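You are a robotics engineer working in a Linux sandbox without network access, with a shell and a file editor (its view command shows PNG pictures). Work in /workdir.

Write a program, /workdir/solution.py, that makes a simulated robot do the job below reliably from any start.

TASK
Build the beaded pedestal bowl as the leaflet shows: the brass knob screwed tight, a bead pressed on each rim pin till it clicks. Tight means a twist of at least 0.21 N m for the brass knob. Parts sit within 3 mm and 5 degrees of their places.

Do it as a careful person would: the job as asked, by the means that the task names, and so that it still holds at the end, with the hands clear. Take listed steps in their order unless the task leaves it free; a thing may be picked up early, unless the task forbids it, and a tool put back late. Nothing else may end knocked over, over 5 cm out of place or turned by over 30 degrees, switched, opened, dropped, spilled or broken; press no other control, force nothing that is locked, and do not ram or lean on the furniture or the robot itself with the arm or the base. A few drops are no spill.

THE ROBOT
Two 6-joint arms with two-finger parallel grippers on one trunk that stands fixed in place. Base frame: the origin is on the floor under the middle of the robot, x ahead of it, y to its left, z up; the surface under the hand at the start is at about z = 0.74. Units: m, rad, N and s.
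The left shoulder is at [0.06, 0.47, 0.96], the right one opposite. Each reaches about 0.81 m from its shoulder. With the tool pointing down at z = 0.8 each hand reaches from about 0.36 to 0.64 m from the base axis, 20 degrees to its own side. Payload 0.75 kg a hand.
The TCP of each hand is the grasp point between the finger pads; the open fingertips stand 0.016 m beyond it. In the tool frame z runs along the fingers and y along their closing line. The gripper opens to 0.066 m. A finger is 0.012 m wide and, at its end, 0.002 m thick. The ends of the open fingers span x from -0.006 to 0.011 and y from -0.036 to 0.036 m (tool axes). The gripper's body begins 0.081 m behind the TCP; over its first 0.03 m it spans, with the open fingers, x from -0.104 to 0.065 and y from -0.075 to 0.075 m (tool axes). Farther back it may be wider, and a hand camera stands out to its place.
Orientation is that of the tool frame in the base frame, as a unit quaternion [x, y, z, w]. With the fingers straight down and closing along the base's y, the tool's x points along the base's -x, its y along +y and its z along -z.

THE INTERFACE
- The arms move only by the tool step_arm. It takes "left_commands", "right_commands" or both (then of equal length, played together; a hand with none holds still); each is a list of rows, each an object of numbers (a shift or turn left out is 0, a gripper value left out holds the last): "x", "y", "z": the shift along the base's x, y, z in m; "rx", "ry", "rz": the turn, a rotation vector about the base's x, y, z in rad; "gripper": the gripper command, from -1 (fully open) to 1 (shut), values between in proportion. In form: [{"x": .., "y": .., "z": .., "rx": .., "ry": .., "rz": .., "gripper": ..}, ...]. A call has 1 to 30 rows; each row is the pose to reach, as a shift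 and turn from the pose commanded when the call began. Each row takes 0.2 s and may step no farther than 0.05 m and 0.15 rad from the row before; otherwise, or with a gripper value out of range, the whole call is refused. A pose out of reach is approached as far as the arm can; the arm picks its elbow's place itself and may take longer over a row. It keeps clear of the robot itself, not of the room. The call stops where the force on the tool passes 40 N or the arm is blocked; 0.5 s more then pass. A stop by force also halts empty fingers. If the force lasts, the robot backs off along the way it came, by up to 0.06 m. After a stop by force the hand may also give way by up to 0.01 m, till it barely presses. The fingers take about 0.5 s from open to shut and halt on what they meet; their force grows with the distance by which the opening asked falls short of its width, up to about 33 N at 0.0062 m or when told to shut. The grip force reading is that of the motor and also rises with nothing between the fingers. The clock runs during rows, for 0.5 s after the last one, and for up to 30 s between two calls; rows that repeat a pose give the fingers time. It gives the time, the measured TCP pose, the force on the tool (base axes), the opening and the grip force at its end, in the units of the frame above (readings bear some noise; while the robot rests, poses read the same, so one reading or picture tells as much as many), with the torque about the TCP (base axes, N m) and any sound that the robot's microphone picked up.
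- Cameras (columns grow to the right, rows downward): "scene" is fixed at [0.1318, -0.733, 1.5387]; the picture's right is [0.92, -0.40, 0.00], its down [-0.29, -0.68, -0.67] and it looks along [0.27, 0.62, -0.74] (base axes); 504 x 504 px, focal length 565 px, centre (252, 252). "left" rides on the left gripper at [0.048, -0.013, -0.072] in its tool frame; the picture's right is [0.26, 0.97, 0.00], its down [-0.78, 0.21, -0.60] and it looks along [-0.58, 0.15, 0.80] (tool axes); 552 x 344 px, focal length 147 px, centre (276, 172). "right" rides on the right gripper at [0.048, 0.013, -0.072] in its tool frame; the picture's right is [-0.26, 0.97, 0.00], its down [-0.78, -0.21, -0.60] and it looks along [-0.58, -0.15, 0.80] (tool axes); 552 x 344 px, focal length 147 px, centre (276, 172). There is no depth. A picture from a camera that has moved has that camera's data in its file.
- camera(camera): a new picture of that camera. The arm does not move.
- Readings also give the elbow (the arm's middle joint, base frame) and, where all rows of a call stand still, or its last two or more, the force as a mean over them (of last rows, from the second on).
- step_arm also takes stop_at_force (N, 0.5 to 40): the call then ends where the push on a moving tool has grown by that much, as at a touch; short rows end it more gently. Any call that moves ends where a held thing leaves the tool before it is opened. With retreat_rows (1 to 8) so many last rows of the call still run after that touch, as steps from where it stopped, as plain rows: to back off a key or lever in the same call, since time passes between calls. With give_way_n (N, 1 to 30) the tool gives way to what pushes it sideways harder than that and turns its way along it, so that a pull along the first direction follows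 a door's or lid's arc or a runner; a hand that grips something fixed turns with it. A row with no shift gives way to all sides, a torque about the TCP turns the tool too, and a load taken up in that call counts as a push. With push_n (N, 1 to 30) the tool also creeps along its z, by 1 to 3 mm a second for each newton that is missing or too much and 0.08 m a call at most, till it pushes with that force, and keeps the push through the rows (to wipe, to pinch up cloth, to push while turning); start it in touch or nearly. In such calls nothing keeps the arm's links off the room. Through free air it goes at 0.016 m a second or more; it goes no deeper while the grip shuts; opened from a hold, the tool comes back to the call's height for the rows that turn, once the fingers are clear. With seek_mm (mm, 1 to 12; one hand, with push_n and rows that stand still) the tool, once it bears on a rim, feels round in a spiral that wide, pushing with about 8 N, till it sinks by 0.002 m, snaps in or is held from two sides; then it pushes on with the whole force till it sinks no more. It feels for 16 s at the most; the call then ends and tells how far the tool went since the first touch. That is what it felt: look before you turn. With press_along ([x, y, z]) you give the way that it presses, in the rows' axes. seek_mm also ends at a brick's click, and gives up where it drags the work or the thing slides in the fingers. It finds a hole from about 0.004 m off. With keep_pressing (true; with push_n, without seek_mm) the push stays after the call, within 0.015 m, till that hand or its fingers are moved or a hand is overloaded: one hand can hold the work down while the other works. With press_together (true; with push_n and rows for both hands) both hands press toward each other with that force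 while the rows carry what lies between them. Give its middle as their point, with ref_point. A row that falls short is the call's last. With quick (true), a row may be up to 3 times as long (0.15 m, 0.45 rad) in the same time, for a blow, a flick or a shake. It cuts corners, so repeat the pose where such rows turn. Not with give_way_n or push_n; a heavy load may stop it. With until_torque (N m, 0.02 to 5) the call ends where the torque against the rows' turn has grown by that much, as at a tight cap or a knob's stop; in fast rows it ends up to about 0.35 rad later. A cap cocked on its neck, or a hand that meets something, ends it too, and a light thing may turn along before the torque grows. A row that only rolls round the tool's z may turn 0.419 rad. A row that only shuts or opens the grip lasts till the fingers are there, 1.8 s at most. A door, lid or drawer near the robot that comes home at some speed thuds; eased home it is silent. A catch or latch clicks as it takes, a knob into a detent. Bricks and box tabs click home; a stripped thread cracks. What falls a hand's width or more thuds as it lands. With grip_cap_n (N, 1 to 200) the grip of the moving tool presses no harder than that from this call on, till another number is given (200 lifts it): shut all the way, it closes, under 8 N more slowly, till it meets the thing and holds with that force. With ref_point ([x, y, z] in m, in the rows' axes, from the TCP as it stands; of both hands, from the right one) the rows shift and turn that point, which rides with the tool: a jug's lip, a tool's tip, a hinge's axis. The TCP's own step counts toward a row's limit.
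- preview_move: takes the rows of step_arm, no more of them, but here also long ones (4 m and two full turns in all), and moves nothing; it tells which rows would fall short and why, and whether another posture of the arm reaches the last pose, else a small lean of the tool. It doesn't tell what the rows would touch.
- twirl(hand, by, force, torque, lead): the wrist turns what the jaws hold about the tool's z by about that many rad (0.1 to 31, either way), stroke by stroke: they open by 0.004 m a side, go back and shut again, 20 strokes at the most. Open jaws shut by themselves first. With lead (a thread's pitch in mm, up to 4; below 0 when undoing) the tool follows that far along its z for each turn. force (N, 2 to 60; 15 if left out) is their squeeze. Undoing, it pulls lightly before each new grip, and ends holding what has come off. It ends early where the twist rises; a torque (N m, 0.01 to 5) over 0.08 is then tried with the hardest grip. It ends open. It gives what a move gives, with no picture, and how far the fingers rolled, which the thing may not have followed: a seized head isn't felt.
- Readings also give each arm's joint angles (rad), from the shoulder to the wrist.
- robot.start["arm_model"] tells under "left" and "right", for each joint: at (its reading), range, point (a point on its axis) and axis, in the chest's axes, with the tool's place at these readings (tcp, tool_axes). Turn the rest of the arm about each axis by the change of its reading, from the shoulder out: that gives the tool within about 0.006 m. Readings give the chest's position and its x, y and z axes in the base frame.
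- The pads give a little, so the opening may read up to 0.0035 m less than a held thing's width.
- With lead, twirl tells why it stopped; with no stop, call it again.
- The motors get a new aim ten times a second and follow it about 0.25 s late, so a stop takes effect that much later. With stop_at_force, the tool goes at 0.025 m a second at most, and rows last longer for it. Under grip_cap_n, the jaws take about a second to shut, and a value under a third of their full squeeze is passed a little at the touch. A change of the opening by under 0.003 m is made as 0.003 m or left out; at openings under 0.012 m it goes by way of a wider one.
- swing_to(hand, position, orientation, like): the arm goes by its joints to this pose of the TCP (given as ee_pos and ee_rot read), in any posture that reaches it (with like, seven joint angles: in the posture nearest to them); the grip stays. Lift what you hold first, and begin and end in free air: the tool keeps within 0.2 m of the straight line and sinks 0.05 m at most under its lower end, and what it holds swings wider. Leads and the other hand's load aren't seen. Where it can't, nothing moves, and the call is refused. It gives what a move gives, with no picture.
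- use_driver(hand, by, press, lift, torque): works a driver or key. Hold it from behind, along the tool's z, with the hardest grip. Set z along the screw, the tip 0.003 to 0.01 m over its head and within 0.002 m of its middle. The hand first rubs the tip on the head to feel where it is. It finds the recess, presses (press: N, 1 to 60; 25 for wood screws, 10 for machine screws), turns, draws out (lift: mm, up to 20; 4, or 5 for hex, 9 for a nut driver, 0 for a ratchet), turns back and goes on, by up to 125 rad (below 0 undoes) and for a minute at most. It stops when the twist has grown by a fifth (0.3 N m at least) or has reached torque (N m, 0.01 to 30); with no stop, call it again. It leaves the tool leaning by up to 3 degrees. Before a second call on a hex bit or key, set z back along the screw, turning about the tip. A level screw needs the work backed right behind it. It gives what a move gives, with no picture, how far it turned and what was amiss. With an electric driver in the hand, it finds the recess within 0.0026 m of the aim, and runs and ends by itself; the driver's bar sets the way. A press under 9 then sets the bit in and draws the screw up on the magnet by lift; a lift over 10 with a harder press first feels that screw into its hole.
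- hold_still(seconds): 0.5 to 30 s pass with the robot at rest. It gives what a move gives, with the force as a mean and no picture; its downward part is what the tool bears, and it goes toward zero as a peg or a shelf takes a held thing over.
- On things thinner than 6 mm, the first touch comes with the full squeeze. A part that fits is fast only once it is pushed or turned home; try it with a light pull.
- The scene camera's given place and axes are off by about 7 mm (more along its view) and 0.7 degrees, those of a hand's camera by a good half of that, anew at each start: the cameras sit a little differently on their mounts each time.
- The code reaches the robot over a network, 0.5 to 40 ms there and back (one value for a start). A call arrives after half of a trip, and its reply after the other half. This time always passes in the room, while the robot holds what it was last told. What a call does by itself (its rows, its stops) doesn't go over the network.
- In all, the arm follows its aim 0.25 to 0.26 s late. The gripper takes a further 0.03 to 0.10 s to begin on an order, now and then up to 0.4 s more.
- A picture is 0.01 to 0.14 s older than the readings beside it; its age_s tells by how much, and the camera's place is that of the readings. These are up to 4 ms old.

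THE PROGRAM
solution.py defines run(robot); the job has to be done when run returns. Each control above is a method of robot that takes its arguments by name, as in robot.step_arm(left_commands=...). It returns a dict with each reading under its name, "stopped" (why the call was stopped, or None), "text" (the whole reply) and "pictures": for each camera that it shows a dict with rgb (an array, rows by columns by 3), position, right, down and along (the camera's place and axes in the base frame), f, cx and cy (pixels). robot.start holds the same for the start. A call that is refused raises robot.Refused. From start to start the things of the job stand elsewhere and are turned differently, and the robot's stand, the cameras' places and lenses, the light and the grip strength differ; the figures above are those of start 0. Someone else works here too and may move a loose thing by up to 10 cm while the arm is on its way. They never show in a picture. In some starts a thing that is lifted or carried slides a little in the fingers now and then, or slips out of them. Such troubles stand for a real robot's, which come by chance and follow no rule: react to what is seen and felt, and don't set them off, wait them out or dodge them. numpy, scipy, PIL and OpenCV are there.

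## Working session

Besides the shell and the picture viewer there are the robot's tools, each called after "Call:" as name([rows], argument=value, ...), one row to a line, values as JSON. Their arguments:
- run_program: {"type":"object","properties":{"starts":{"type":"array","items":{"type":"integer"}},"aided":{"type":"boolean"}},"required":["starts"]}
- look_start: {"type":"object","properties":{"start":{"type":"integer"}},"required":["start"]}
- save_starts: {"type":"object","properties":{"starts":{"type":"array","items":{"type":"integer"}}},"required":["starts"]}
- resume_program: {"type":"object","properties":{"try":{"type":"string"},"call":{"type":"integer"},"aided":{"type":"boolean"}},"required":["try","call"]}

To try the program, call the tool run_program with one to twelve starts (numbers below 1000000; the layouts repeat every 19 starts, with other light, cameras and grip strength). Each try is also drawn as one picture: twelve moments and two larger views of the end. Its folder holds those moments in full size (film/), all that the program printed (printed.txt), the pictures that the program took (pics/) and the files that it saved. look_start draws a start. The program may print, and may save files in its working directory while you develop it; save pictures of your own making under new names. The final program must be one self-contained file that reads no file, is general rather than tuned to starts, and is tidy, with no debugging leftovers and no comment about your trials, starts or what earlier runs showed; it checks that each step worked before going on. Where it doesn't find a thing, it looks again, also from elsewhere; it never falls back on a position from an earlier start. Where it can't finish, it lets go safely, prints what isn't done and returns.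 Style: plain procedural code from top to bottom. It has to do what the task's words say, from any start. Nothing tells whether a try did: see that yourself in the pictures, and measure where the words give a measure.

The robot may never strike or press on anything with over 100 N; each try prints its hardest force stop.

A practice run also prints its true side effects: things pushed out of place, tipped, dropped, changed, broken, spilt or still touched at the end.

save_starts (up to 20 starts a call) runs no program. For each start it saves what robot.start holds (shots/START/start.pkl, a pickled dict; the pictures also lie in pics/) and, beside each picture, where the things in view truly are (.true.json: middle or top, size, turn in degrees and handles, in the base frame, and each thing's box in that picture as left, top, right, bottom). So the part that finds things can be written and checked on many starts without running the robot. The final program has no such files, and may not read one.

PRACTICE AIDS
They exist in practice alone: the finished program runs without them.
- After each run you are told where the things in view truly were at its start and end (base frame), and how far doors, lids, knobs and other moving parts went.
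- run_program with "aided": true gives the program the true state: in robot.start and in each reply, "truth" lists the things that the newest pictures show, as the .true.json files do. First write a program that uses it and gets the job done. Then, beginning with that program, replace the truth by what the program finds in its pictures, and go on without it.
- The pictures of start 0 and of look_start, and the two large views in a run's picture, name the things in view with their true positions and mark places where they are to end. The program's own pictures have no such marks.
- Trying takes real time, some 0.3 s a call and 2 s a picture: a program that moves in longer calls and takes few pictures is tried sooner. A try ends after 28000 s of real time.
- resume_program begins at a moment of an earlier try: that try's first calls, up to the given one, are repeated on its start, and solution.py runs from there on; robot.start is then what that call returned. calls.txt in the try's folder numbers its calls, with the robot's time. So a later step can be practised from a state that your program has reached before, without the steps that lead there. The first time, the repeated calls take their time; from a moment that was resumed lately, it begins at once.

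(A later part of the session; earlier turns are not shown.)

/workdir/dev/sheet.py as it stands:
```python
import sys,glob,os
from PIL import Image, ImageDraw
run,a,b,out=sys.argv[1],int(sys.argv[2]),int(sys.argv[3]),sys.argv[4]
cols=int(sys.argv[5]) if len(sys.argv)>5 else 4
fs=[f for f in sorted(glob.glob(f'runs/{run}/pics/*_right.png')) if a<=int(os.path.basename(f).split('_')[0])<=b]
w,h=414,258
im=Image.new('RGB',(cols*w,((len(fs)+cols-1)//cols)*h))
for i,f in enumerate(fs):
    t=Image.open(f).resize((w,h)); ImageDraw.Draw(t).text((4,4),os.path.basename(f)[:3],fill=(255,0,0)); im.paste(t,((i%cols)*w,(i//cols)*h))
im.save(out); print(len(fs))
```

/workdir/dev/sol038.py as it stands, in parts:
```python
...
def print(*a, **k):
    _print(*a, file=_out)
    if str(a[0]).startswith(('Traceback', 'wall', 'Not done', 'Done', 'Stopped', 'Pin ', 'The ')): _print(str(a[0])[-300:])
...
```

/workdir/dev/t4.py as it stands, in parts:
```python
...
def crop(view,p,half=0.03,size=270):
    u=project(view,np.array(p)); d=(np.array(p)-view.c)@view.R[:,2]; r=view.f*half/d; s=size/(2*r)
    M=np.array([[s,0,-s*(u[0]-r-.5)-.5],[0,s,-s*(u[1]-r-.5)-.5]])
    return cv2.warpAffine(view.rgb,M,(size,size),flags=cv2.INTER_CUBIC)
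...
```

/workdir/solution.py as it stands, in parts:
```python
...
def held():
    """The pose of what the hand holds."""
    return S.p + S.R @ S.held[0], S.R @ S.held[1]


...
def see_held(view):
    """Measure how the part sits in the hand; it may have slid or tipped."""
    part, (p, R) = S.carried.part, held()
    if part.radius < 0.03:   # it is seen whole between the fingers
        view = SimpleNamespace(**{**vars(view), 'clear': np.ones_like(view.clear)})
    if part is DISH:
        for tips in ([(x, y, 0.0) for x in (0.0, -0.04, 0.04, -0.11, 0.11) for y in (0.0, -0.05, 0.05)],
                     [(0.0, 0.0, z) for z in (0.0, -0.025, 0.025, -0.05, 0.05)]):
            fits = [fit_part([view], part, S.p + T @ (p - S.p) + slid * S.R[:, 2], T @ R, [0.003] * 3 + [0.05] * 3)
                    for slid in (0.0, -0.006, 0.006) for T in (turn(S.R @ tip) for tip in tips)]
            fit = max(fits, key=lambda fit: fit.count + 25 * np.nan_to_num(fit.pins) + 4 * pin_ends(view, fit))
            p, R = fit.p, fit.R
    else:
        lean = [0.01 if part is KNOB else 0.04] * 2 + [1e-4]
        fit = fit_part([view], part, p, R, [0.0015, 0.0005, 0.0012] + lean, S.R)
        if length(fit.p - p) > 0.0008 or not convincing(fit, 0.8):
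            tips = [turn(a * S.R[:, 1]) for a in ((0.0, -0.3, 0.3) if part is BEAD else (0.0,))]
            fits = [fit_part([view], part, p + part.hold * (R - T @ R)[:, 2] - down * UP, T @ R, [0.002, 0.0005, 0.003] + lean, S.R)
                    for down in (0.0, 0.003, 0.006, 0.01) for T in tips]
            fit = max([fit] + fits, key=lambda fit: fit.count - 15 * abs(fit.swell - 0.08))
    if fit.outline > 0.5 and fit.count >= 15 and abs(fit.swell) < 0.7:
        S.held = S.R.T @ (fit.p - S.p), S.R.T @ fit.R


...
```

View /tmp/s406.png

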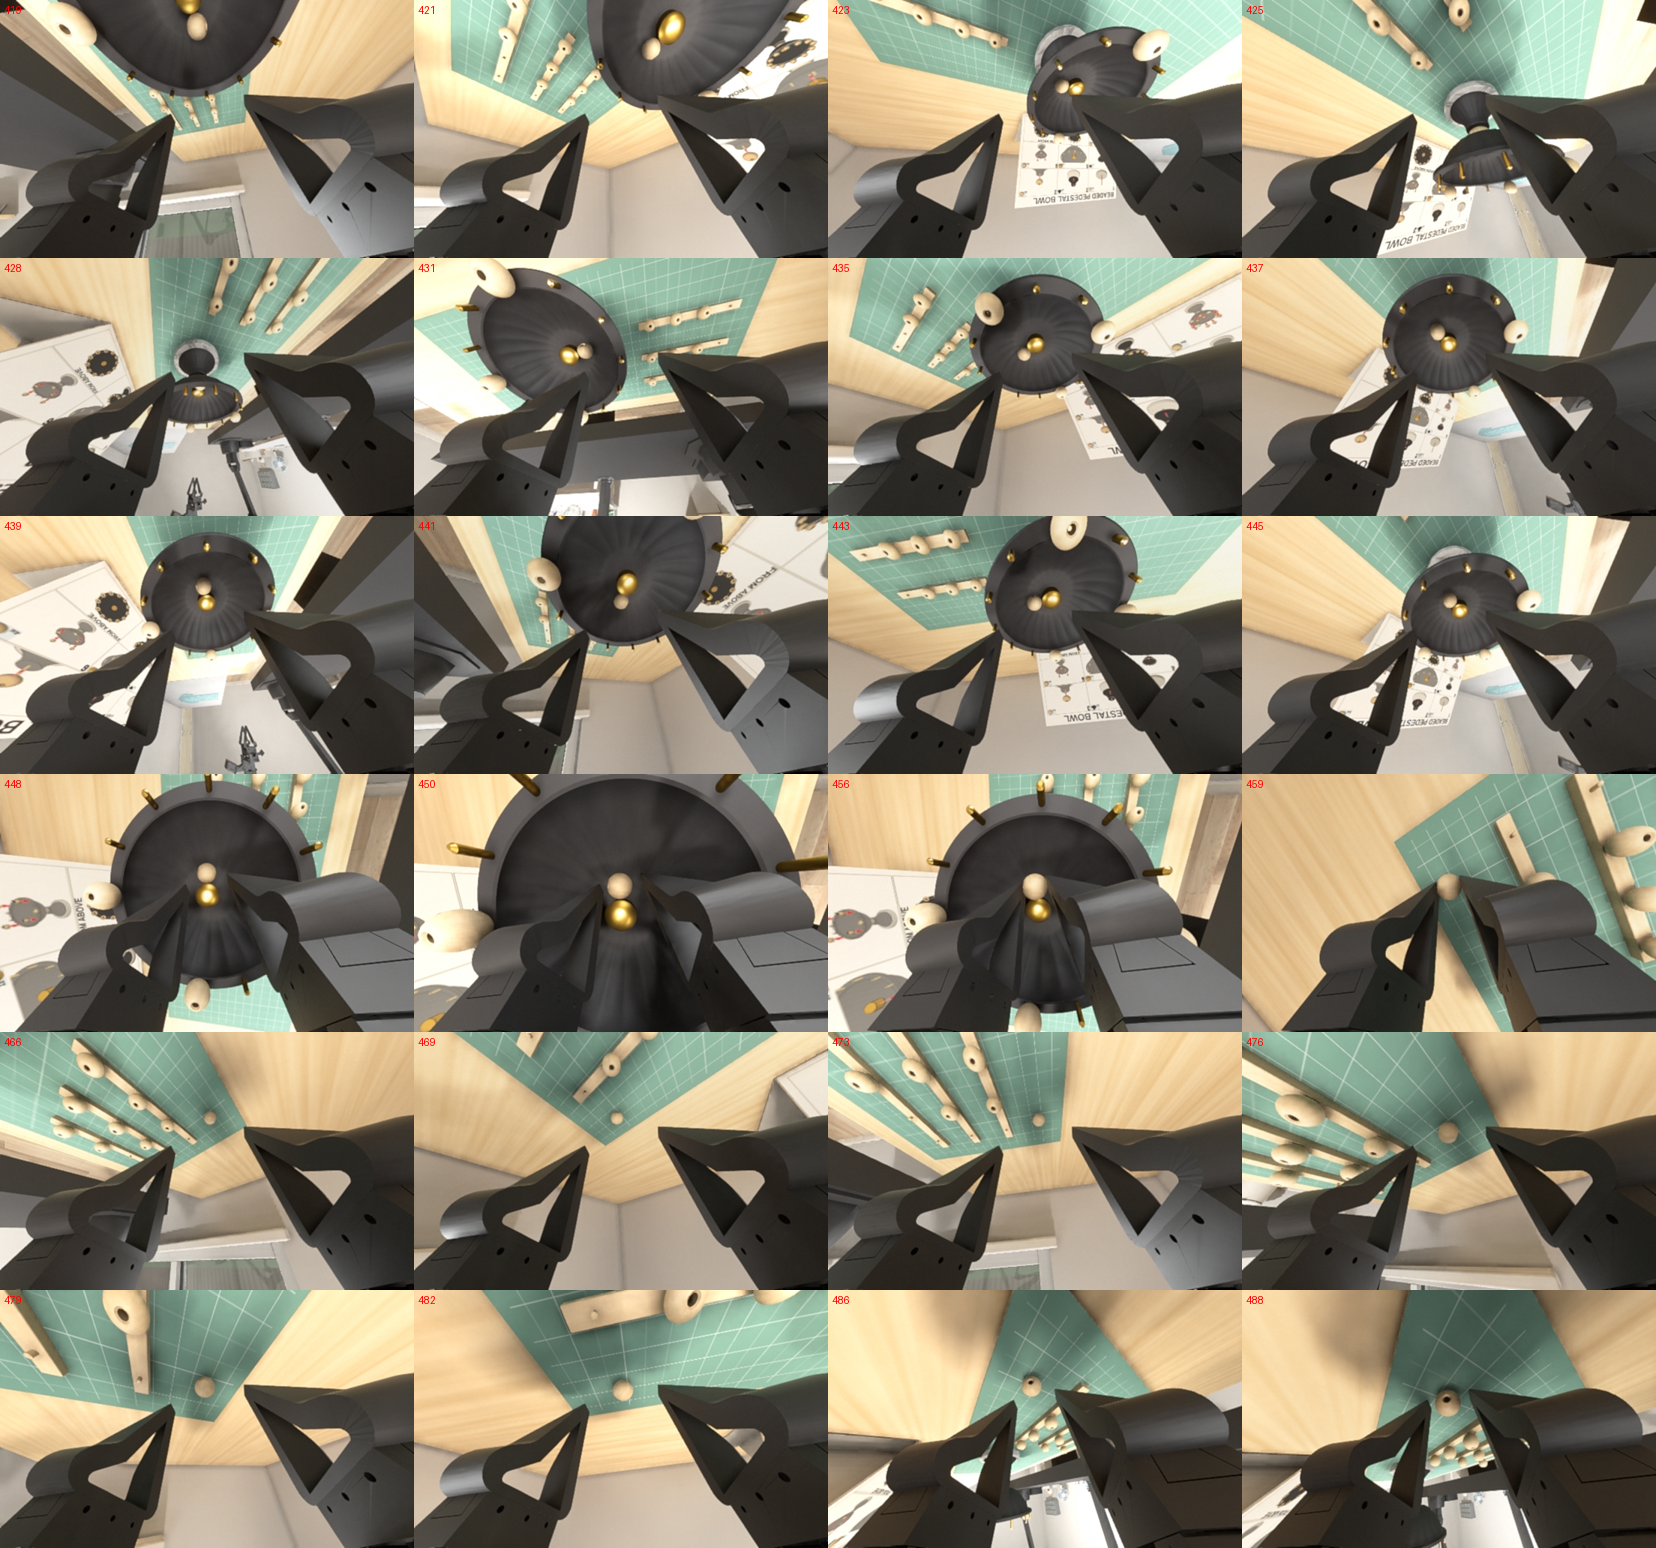

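```bash
cd /workdir && python dev/sheet.py 044_start406 378 410 /tmp/s406a.png 4; python - <<'E'
from PIL import Image, ImageDraw
fs=[378,381,383,385,389,393,395,397,406,410]
im=Image.new('RGB',(4*480,3*400))
for i,n in enumerate(fs):
    t=Image.open(f'/workdir/runs/044_start406/pics/{n:03d}_right.png').crop((276-60,172-75,276+60,172+25)).resize((480,400),Image.LANCZOS)
    ImageDraw.Draw(t).text((4,4),str(n),fill=(255,0,0)); im.paste(t,((i%4)*480,(i//4)*400))
im.save('/tmp/s406z.png')
E
sed -n 330,372p runs/044_start406/calls.txt | tr '\n' ';'
```

```text
10
330 566.5 s step_arm;331 568.3 s step_arm;332 569.2 s step_arm;333 570.3 s step_arm;334 570.4 s camera;335 572.9 s step_arm;336 575.8 s step_arm;337 575.8 s camera;338 577.5 s step_arm;339 577.5 s camera;340 578.5 s step_arm;341 578.5 s camera;342 581.2 s step_arm;343 582.9 s step_arm;344 582.9 s camera;345 583.8 s step_arm;346 585.0 s step_arm;347 586.3 s step_arm;348 586.4 s camera;349 588.0 s step_arm;350 588.0 s camera;351 592.3 s step_arm;352 592.3 s camera;353 594.3 s step_arm;354 596.1 s step_arm;355 597.8 s step_arm;356 599.5 s step_arm;357 601.3 s step_arm;358 603.0 s step_arm;359 604.8 s step_arm;360 607.5 s step_arm;361 607.5 s camera;362 608.6 s step_arm;363 609.6 s step_arm;364 610.5 s step_arm;365 610.6 s camera;366 612.5 s step_arm;367 614.2 s step_arm;368 615.2 s step_arm;369 616.1 s step_arm;370 617.1 s step_arm;371 617.8 s step_arm;372 620.1 s step_arm;
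```

View /tmp/s406z.png

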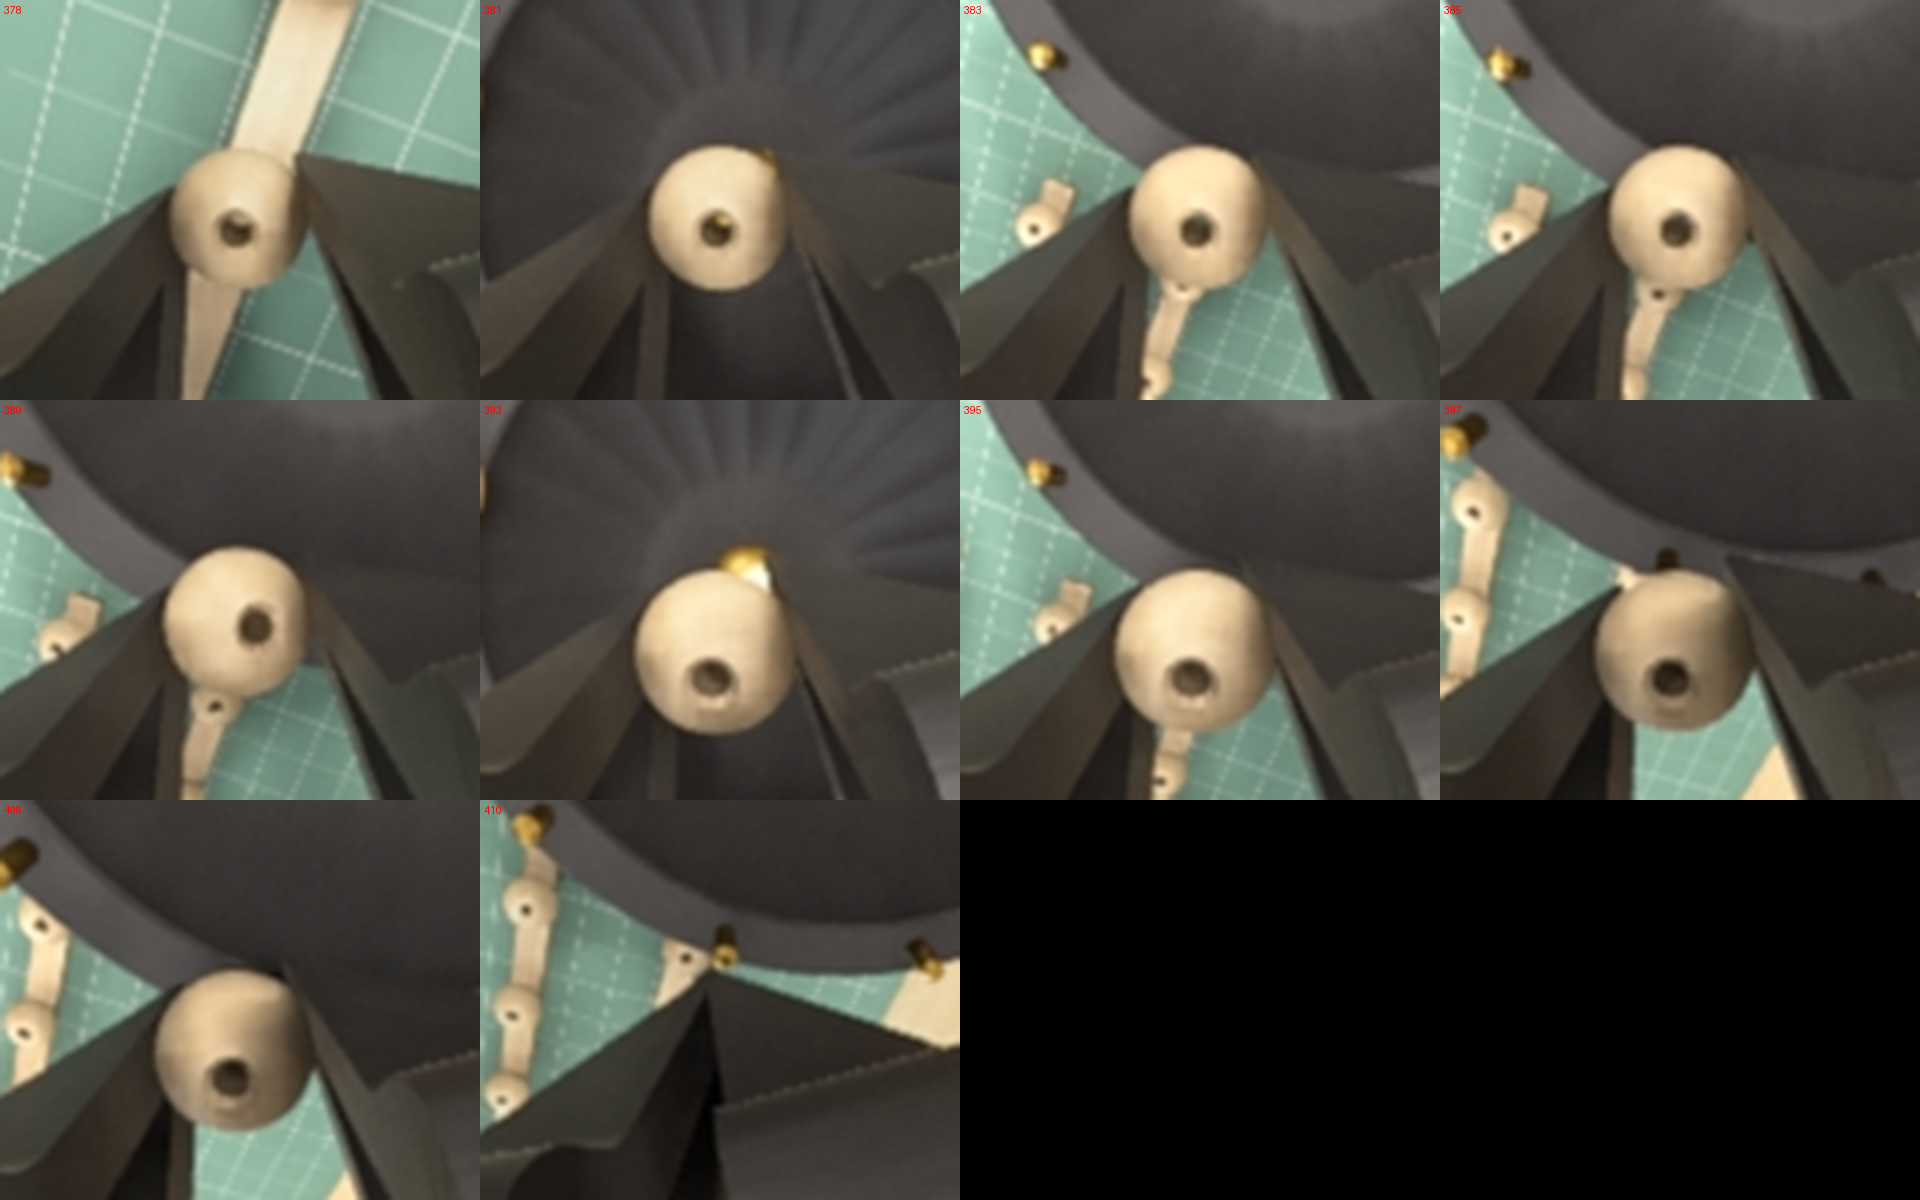

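View /tmp/s408.png

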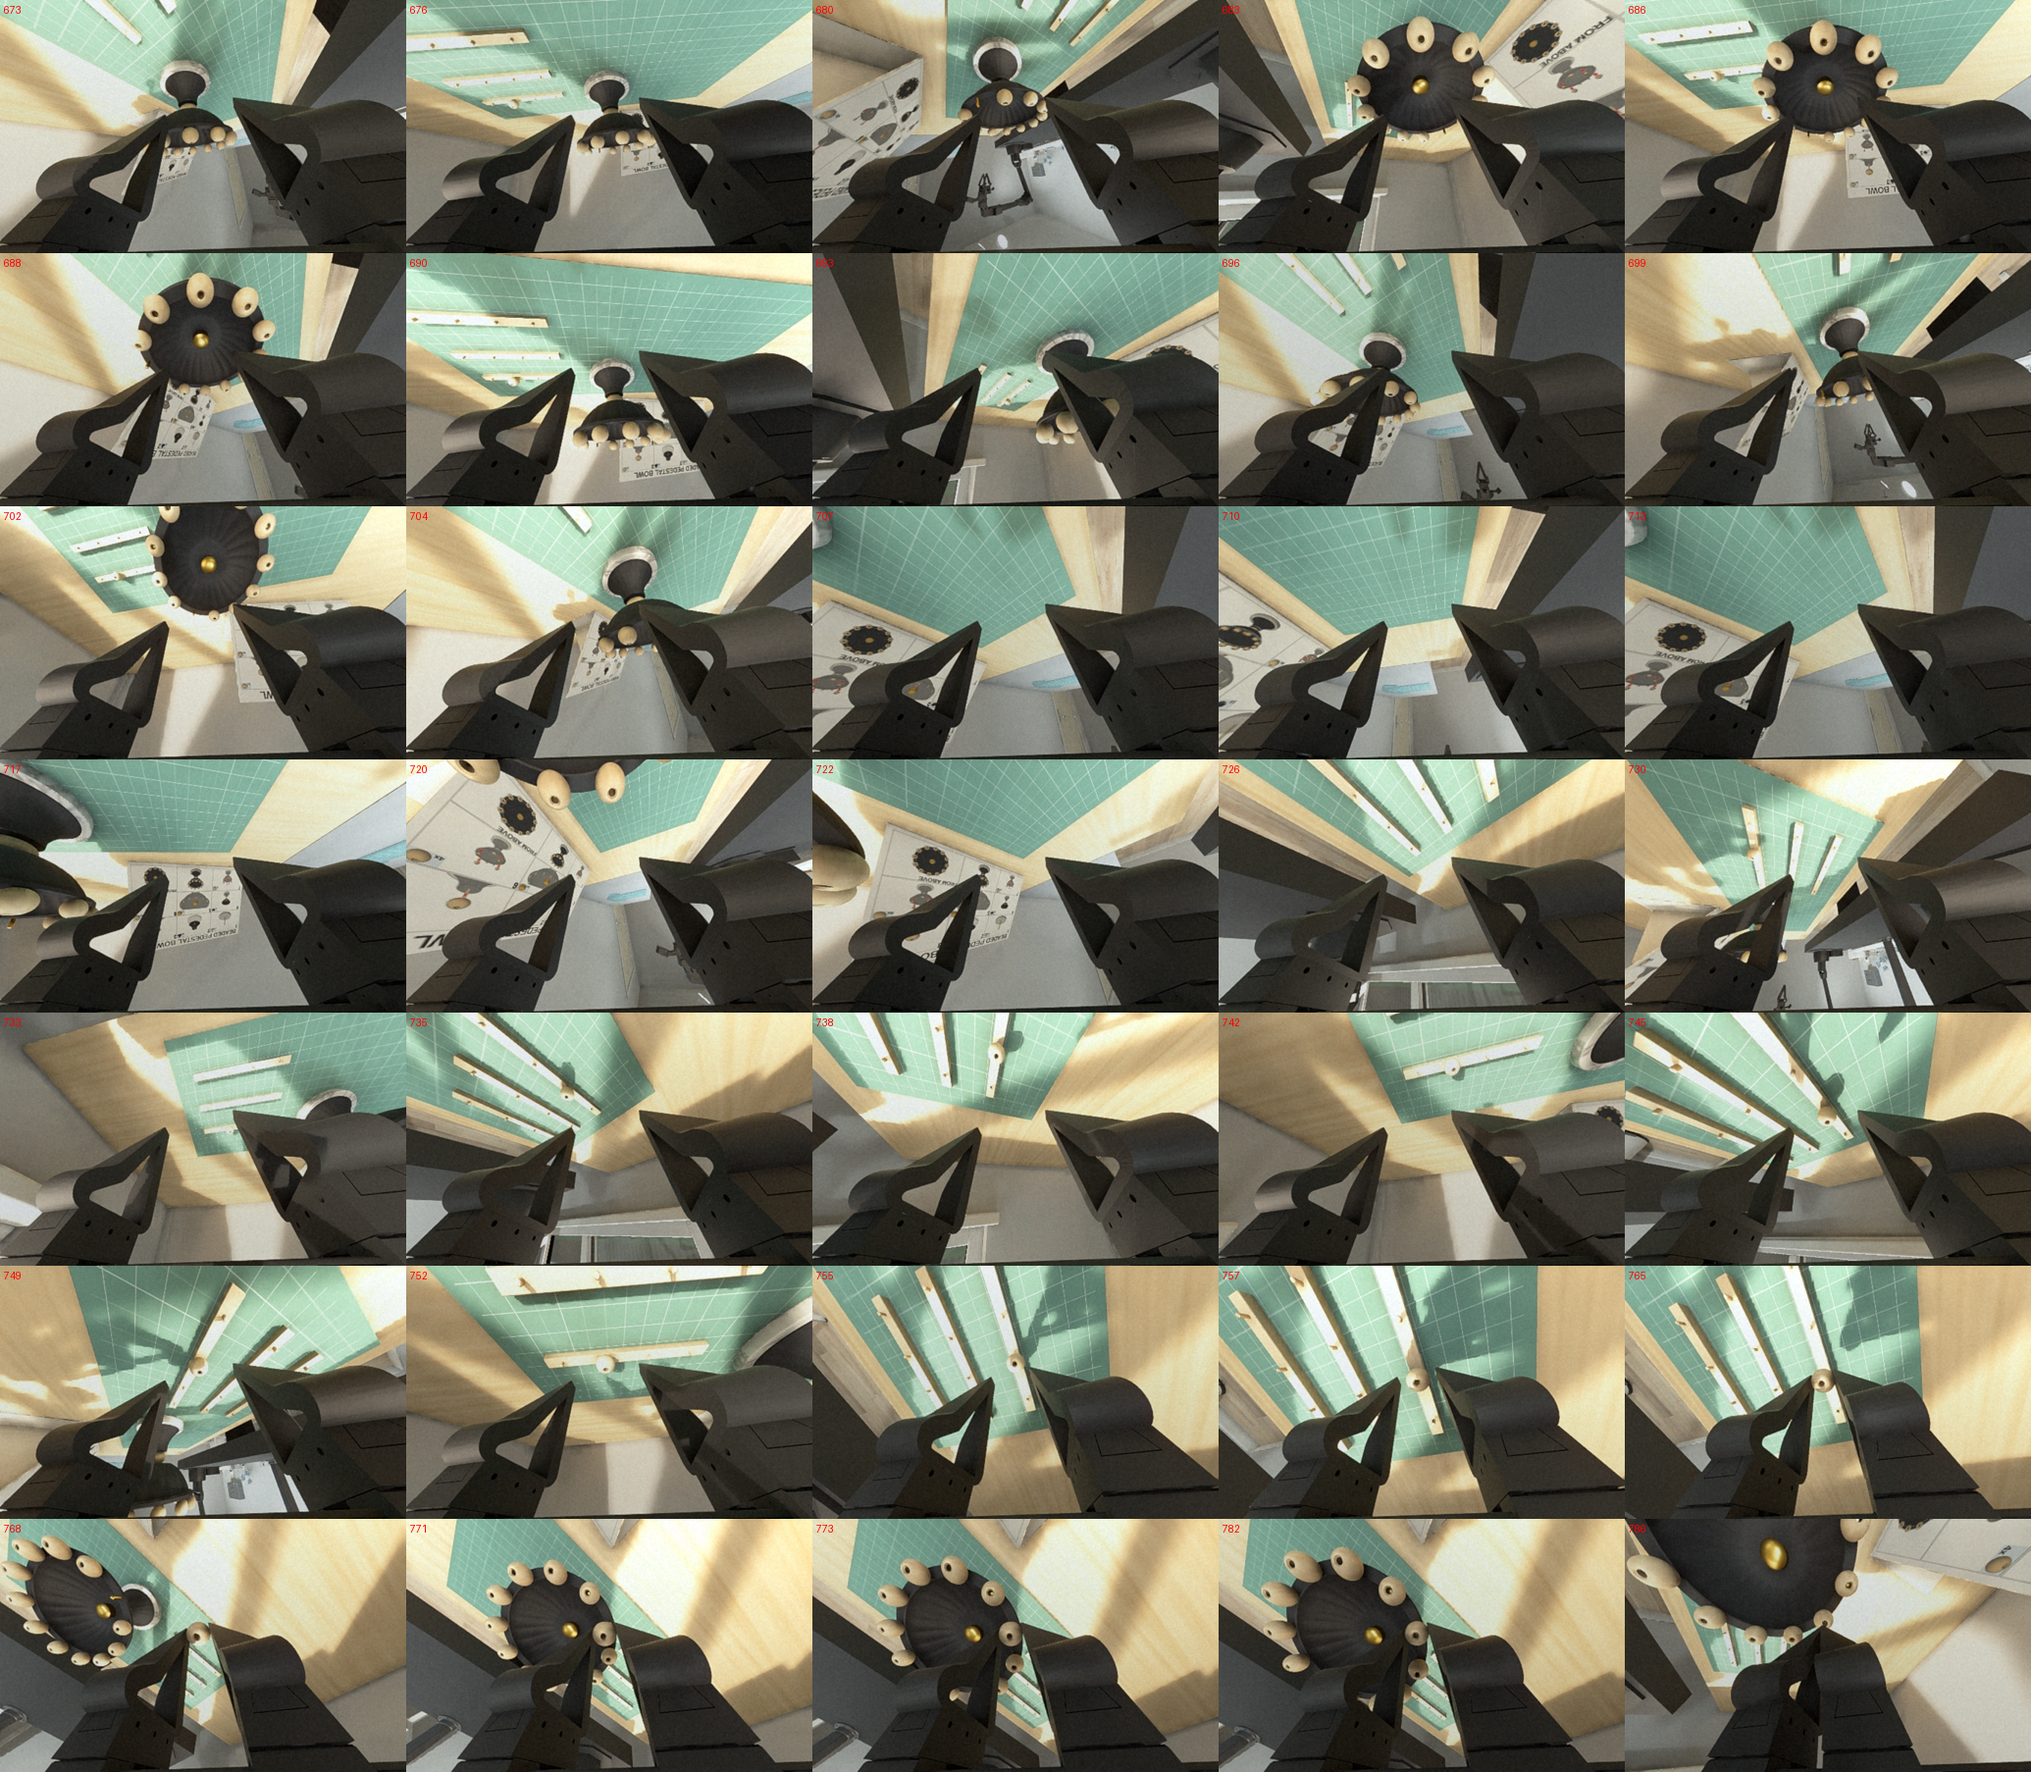

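View /tmp/s407.png

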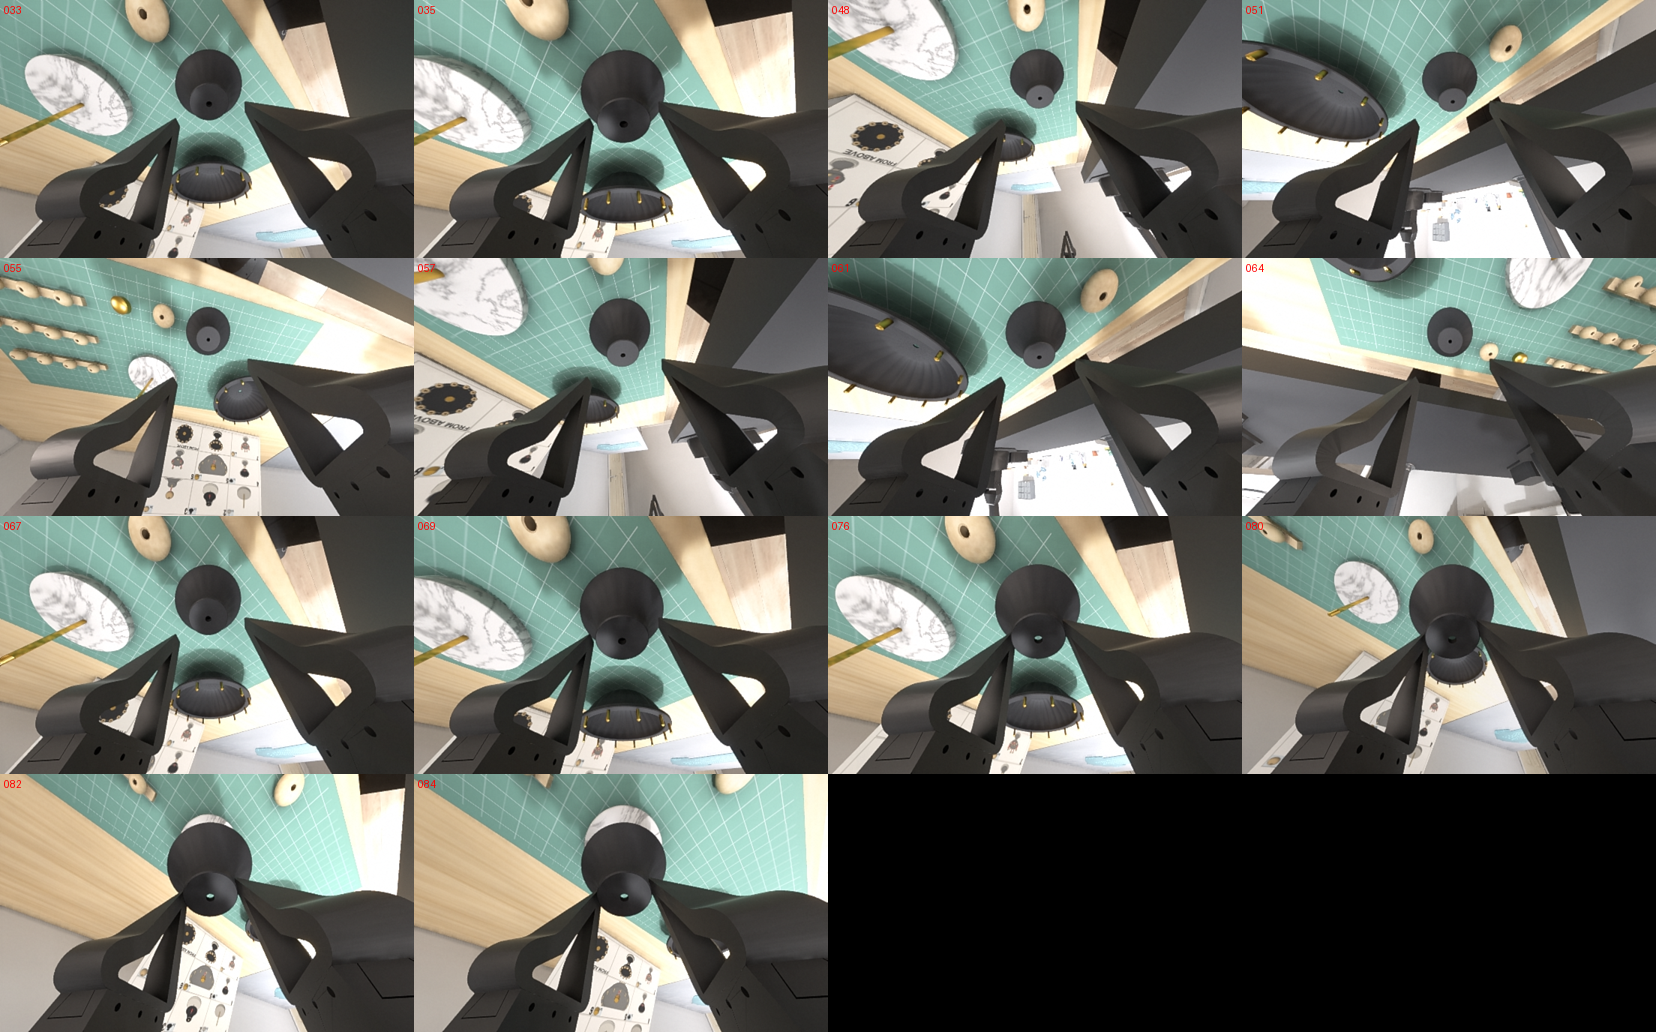

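```bash
cd /workdir; cat runs/044_start406/pics/385_right.json; cat dev/replay.py | head -60; cat dev/wrap.py | head -120
```

```text
{"position": [0.4573, -0.1959, 1.0198], "right": [0.9493, 0.3003, -0.0926], "down": [0.3141, -0.8988, 0.3058], "along": [0.0086, -0.3194, -0.9475], "f": 147.1, "cx": 276.0, "cy": 172.0, "age_s": 0.017}"""replay.py SOLUTION RUN OUT.pkl [stop]: run a dev build against a log; collect see_held inputs for the dish."""
import sys,os,pickle,tempfile,numpy as np
from types import SimpleNamespace
sol,run,out=sys.argv[1:4]; stop=int(sys.argv[4]) if len(sys.argv)>4 else 10**9
src=open(sol).read(); out=os.path.abspath(out)
L=pickle.load(open('/workdir/runs/%s/log.pkl'%run,'rb'))[:stop]
d='/tmp/rp_'+run; os.makedirs(d,exist_ok=True); os.chdir(d)
class End(BaseException): pass
class Fake:
    class Refused(Exception): pass
    start=L[0]['reply']; i=0
    def __getattr__(s,name):
        def f(**kw):
            s.i+=1
            if s.i>=len(L) or L[s.i]['call']!=name: print('end at',s.i,name); raise End
            if 'refused' in L[s.i]: raise Fake.Refused(L[s.i]['refused'])
            return L[s.i]['reply']
        return f
G={'__name__':'sol'}; exec(compile(src,sol,'exec'),G); S=G['S']; F=Fake(); rec=[]
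old=G['see_held']
def see(view):
    before=S.held; old(view)
    if S.carried.part.name=='dish': rec.append(dict(run=run,i=F.i,view=SimpleNamespace(**{k:v for k,v in vars(view).items() if k not in('edges',)}),before=before,after=S.held,p=S.p,R=S.R))
G['see_held']=see
G['_pickle']=SimpleNamespace(dump=lambda *a:None)
try: G['run'](F)
except End: pass
pickle.dump(rec,open(out,'wb')); print(run,len(rec))


# ---- development wrapper (not part of the final program) ----
import pickle as _pickle, time as _time, traceback as _tb
_inner_run = run
_out = open('trace.txt', 'w', buffering=1); _print = print
def print(*a, **k):
    _print(*a, file=_out)
    if str(a[0]).startswith(('Traceback', 'wall', 'Not done', 'Done', 'Stopped', 'Pin ', 'The ')): _print(str(a[0])[-300:])
class _Spy:
    def __init__(self, robot):
        self._r = robot; self.Refused = robot.Refused; self.start = robot.start
        self.log = [dict(call='start', args={}, reply=self._plain(robot.start))]
    def _plain(self, r):
        d = {k: v for k, v in r.items() if k != 'pictures'}
        d['pictures'] = {c: dict(p) for c, p in r.get('pictures', {}).items()}
        return d
    def __getattr__(self, name):
        f = getattr(self._r, name)
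        def call(**kw):
            try:
                r = f(**kw)
            except self._r.Refused as e:
                self.log.append(dict(call=name, args=kw, refused=str(e))); raise
            self.log.append(dict(call=name, args=kw, reply=self._plain(r)))
            return r
        return call
NBEADS = 12
def run(robot):
    global SPY
    t0 = _time.time()
    SPY = _Spy(robot)
    try:
        _inner_run(SPY)
    except Exception:
        print(_tb.format_exc())
    finally:
        _pickle.dump(SPY.log, open('log.pkl', 'wb')); print('wall %.0f cpu %.0f' % (_time.time() - t0, _time.process_time()))

def checkpoint(name):
    _pickle.dump({k: v for k, v in vars(S).items() if k != 'robot'}, open('state_%s.pkl' % name, 'wb'))
    print('CHECKPOINT', name, 'call', len(SPY.log) - 1 + getattr(S, 'calls0', 0))
def restore(robot, run, name, calls0):
    vars(S).update(_pickle.load(open('/workdir/runs/%s/state_%s.pkl' % (run, name), 'rb')))
    S.robot = robot; S.calls0 = calls0; S.exact = getattr(S, 'exact', True)
    for t in getattr(S, 'things', []): t.part = globals()[t.part.name.upper()]; t.strayed = getattr(t, 'strayed', False)
    np.set_printoptions(suppress=True, linewidth=200, precision=2)
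def say(tag, p=None, R=None):
    r = S.reply
    print(tag, 'p', np.round(S.p * 1000, 1), '' if p is None else 'miss ' + str(np.round(gap(S.p, S.R, p, R) * 1000, 1)), 'w %.1f' % (S.width * 1000), 'F', r['right_force'], 'bend', np.round(S.bend * 1000, 1), r['stopped'] or '', r.get('sound', ''), '#%d' % (len(SPY.log) - 1))
def tell(tag, f):
    print(tag, 'p', np.round(f.p * 1000, 1), 'rot', np.round(np.degrees(turn_of(f.R)), 1), 'swell %.2f out %.2f ring %.2f pins %.2f n %d' % (f.swell, f.outline, f.ring, f.pins, f.count), 'doubt', np.round(f.doubt[:6] * 1000, 1))

np.set_printoptions(suppress=True, linewidth=200, precision=2)
def _n(): return '#%d' % (len(SPY.log) - 1)
def _trace(name, show):
    if name not in globals(): return
    f = globals()[name]
    def g(*a, **k):
        r = f(*a, **k)
        print(name, show(r, *a, **k), _n())
        return r
    globals()[name] = g
_fit = fit_part; _last = [None]
def fit_part(*a, **k):
    _last[0] = _fit(*a, **k); return _last[0]
def _lf():
    f = _last[0]; return 'p %s tilt %s sw %.2f out %.2f ring %.2f pins %.2f n %d' % (np.round(f.p * 1000, 1), np.round(np.degrees(f.R[:2, 2]), 1), f.swell, f.outline, f.ring, f.pins, f.count)
def _arm(): return 'tcp %s w %.1f F %s %s' % (np.round(S.p * 1000, 1), S.width * 1000, S.reply['right_force'], 'STOP' if S.reply['stopped'] else '')
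_trace('confirm', lambda r, item, *a, **k: '%s %s %s' % (item.part.name, r, _lf()))
_trace('see_held', lambda r, *a, **k: 'True held %s tilt %s' % (np.round(S.held[0] * 1000, 1), np.round(np.degrees(held()[1][:2, 2]), 1)) + ' last ' + _lf()[_lf().index('sw'):])
_trace('plan_grip', lambda r, item, *a, **k: '%s %s' % (item.part.name, None if r is None else 'lean %s yaw %.0f' % (np.round(np.degrees(lean_and_yaw(r)[0][:2])), np.degrees(lean_and_yaw(r)[1]))))
_trace('settle', lambda r, t, point=np.zeros(3), *a, **k: 'miss %s step %s %s' % (np.round((S.p + S.R @ point - t) * 1000, 1), np.round(fine_step(point, t)[FINE] * 1000, 1), _arm()))
_trace('thread_on', lambda r, tip, h, *a: '%s hole %s %s' % (r, np.round((held()[0] + h * held()[1][:, 2] - tip) * 1000, 1), _arm()))
_trace('take_stock', lambda r, *a: ' '.join('%s%s' % (t.part.name, np.round(t.p * 1000).astype(int)) for t in S.things if t.part is not RACK))
_trace('search', lambda r, part: [(part.name, np.round(centre(t) * 1000, 1), t.R[:, 2]) for t in loose(part) if t.strayed])
_trace('places_round', lambda r, part, spot: '%s %s -> %s' % (part.name, np.round(spot * 1000), [np.round(p * 1000).astype(int).tolist() for p in r[:5]]))
_trace('fit_any_way', lambda f, views, part, p: None if f is None else '%d views centre %s axis %s sw %.2f out %.2f ring %.2f pins %.2f n %d' % (len(views), np.round((f.p + part.hold * f.R[:, 2]) * 1000, 1), f.R[:, 2], f.swell, f.outline, f.ring, f.pins, f.count))
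_trace('plan_rest', lambda r: None if r is None else 'tcp %s lean %s tilt %.0f' % (np.round(r[0] * 1000), np.round(np.degrees(lean_and_yaw(r[1])[0][:2])), np.degrees(tilt((r[1] @ S.held[1])[2, 2]))))
_trace('fell_into_place', lambda r, item, seat: '%s %s' % (r, np.round(item.p * 1000)))
_trace('slide_down_rod', lambda r, item: '%s %s off %s' % (r, item.part.name, np.round((item.p - on_axis(item.part.seat)) * 1000, 1)))
_trace('let_go', lambda r, *a, **k: _arm())
_trace('tighten', lambda r, felt: '%.2f %s %s' % (r, felt[-14:], _arm()))
_trace('stroke', lambda r, *a, **k: '%s q6 %.2f T %s %s' % (r, S.q[5], S.reply['right_wrist_torque'], _arm()))
_trace('see_stack', lambda r, *a, **k: '%s yaw %.1f %s' % (r, np.degrees(turn_of(_last[0].R)[2]), _lf()))
_trace('press_bead', lambda r, k: 'pin %d t %.0f' % (k, S.reply['time']))
_trace('plan_pin', lambda r, k: 'pin %d lean %s yaw %.0f' % (k, np.round(np.degrees(lean_and_yaw(r)[0][:2])), np.degrees(lean_and_yaw(r)[1])))
_note = note
def note(reply):
    _note(reply)
    if reply.get('stopped') or 'heard' in reply: print('   !!', reply.get('stopped'), reply.get('heard'), _arm(), _n())
def truth(tag='', names=('plinth', 'dish', 'knob')):
    r = S.robot.camera(camera='scene')
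    print('   ', tag, ' | '.join('%s %s y%s t%s' % (t['name'].split()[-1], np.round(np.array(t['centre']) * 1000).astype(int), t['yaw'], t['tilt']) for t in r.get('truth', []) if t['name'].split()[-1] in names))
```

```bash
cd /workdir && cat > dev/t41.py <<'E'
"""chain see_held over a final run's pictures (bead)"""
import sys,json,numpy as np
from PIL import Image
from types import SimpleNamespace
np.set_printoptions(suppress=True,linewidth=200,precision=1)
def load(sol):
    G={'__name__':'sol'}; exec(compile(open(sol).read(),sol,'exec'),G); return G
def chain(G,run,ns,verbose=True):
    S=G['S']; out=[]
    seatR=G['nearest_rotation'](np.array([[-0.26,0.97,0],[-0.78,-0.21,-0.6],[-0.58,-0.15,0.8]]).T); seatp=np.array([0.048,0.013,-0.072])
    S.theta=np.zeros(18); S.seat=(seatp,seatR); S.width=0.0205; S.carried=SimpleNamespace(part=G['BEAD'])
    for i,n in enumerate(ns):
        j=json.load(open(f'runs/{run}/pics/{n:03d}_right.json')); rgb=np.array(Image.open(f'runs/{run}/pics/{n:03d}_right.png').convert('RGB'))
        S.lens=SimpleNamespace(**j); Rc=G['nearest_rotation'](np.array([j['right'],j['down'],j['along']]).T)
        S.R=Rc@seatR.T; S.p=np.array(j['position'])-S.R@seatp
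        if i==0:
            ax=S.R.T@G['turn'](np.zeros(3)); S.held=(np.array([0.003,0,0.0097])-0.01*ax[:,2],ax)
        v=G['prepare'](G['view_from'](S.p,S.R,rgb))
        for _ in range(2 if i==0 else 1): G['see_held'](v)
        c=S.held[0]+0.01*S.held[1][:,2]
        v.clear=np.ones_like(v.clear)
        f=G['fit_part']([v],G['BEAD'],*G['held'](),[1e-5]*6,reaches=(2,))
        print(n,'centre',c*1000,'hole',S.held[0]*1000,'axis',np.degrees(S.held[1][:2,2]),'sw %.2f out %.2f ring %.2f n %d'%(f.swell,f.outline,f.ring,f.count))
if __name__=='__main__':
    G=load(sys.argv[1]); chain(G,sys.argv[2],list(map(int,sys.argv[3:])))
E
python dev/t41.py solution.py 044_start406 378 381 383 385 389 393 395 397 406; sed 's/for down in (0.0, 0.003, 0.006, 0.01) for T in tips/for down in (0.0, 0.003, 0.006, 0.01, -0.004, -0.008) for T in tips/' solution.py > /tmp/sol_up.py; python dev/t41.py /tmp/sol_up.py 044_start406 378 381 383 385 389 393 395 397 406
```

```text
378 centre [ 3.7  1.4 11. ] hole [ 0.2  1.1 20.4] axis [20.   1.6] sw 0.04 out 0.83 ring 1.00 n 76
381 centre [ 3.8  1.4 10.9] hole [ 0.3  1.  20.3] axis [19.9  2.2] sw 0.16 out 0.90 ring 1.00 n 81
383 centre [ 3.7  1.3 11.1] hole [ 0.2  0.9 20.5] axis [19.5  1.8] sw 0.09 out 0.82 ring 0.88 n 73
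385 centre [ 3.6  1.2 11.3] hole [ 0.3  0.9 20.7] axis [19.1  1.9] sw 0.12 out 0.96 ring 0.94 n 84
389 centre [4.5 1.2 8.4] hole [ 1.   0.8 17.8] axis [19.8  2.1] sw 0.24 out 0.88 ring 0.06 n 64
393 centre [ 3.2 -0.1  5.5] hole [ 3.  -0.  15.5] axis [ 0.7 -0.5] sw -0.41 out 0.71 ring 0.69 n 62
395 centre [4.3 0.8 0.1] hole [2.  0.8 9.9] axis [12.9  0.1] sw 0.65 out 0.90 ring 1.00 n 81
397 centre [ 4.6  0.9 -0.3] hole [2.6 1.1 9.5] axis [11.3 -0.8] sw 0.48 out 0.93 ring 1.00 n 83
406 centre [ 4.9  1.  -0.8] hole [2.9 1.2 9. ] axis [11.4 -1.1] sw 0.40 out 0.94 ring 1.00 n 84
378 centre [ 3.7  1.4 11. ] hole [ 0.2  1.1 20.4] axis [20.   1.6] sw 0.04 out 0.83 ring 1.00 n 76
381 centre [ 3.8  1.4 10.9] hole [ 0.3  1.  20.3] axis [19.9  2.2] sw 0.16 out 0.90 ring 1.00 n 81
383 centre [ 3.7  1.3 11.1] hole [ 0.2  0.9 20.5] axis [19.5  1.8] sw 0.09 out 0.82 ring 0.88 n 73
385 centre [ 3.6  1.2 11.3] hole [ 0.3  0.9 20.7] axis [19.1  1.9] sw 0.12 out 0.96 ring 0.94 n 84
389 centre [5.  1.3 7.3] hole [ 4.7  0.9 17.3] axis [2.2 2.3] sw 0.07 out 0.86 ring 0.00 n 62
393 centre [ 5.8  1.3 -2.6] hole [3.2 1.1 7. ] axis [14.8  0.9] sw 0.09 out 0.89 ring 1.00 n 80
395 centre [ 5.8  1.3 -2.4] hole [3.6 1.4 7.3] axis [12.9 -0.3] sw 0.15 out 0.89 ring 1.00 n 80
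397 centre [ 5.7  1.2 -2.1] hole [3.6 1.4 7.7] axis [11.8 -1.2] sw 0.10 out 0.93 ring 1.00 n 83
406 centre [ 5.6  1.2 -1.9] hole [3.6 1.4 7.9] axis [11.8 -1.2] sw 0.14 out 0.97 ring 1.00 n 86
```

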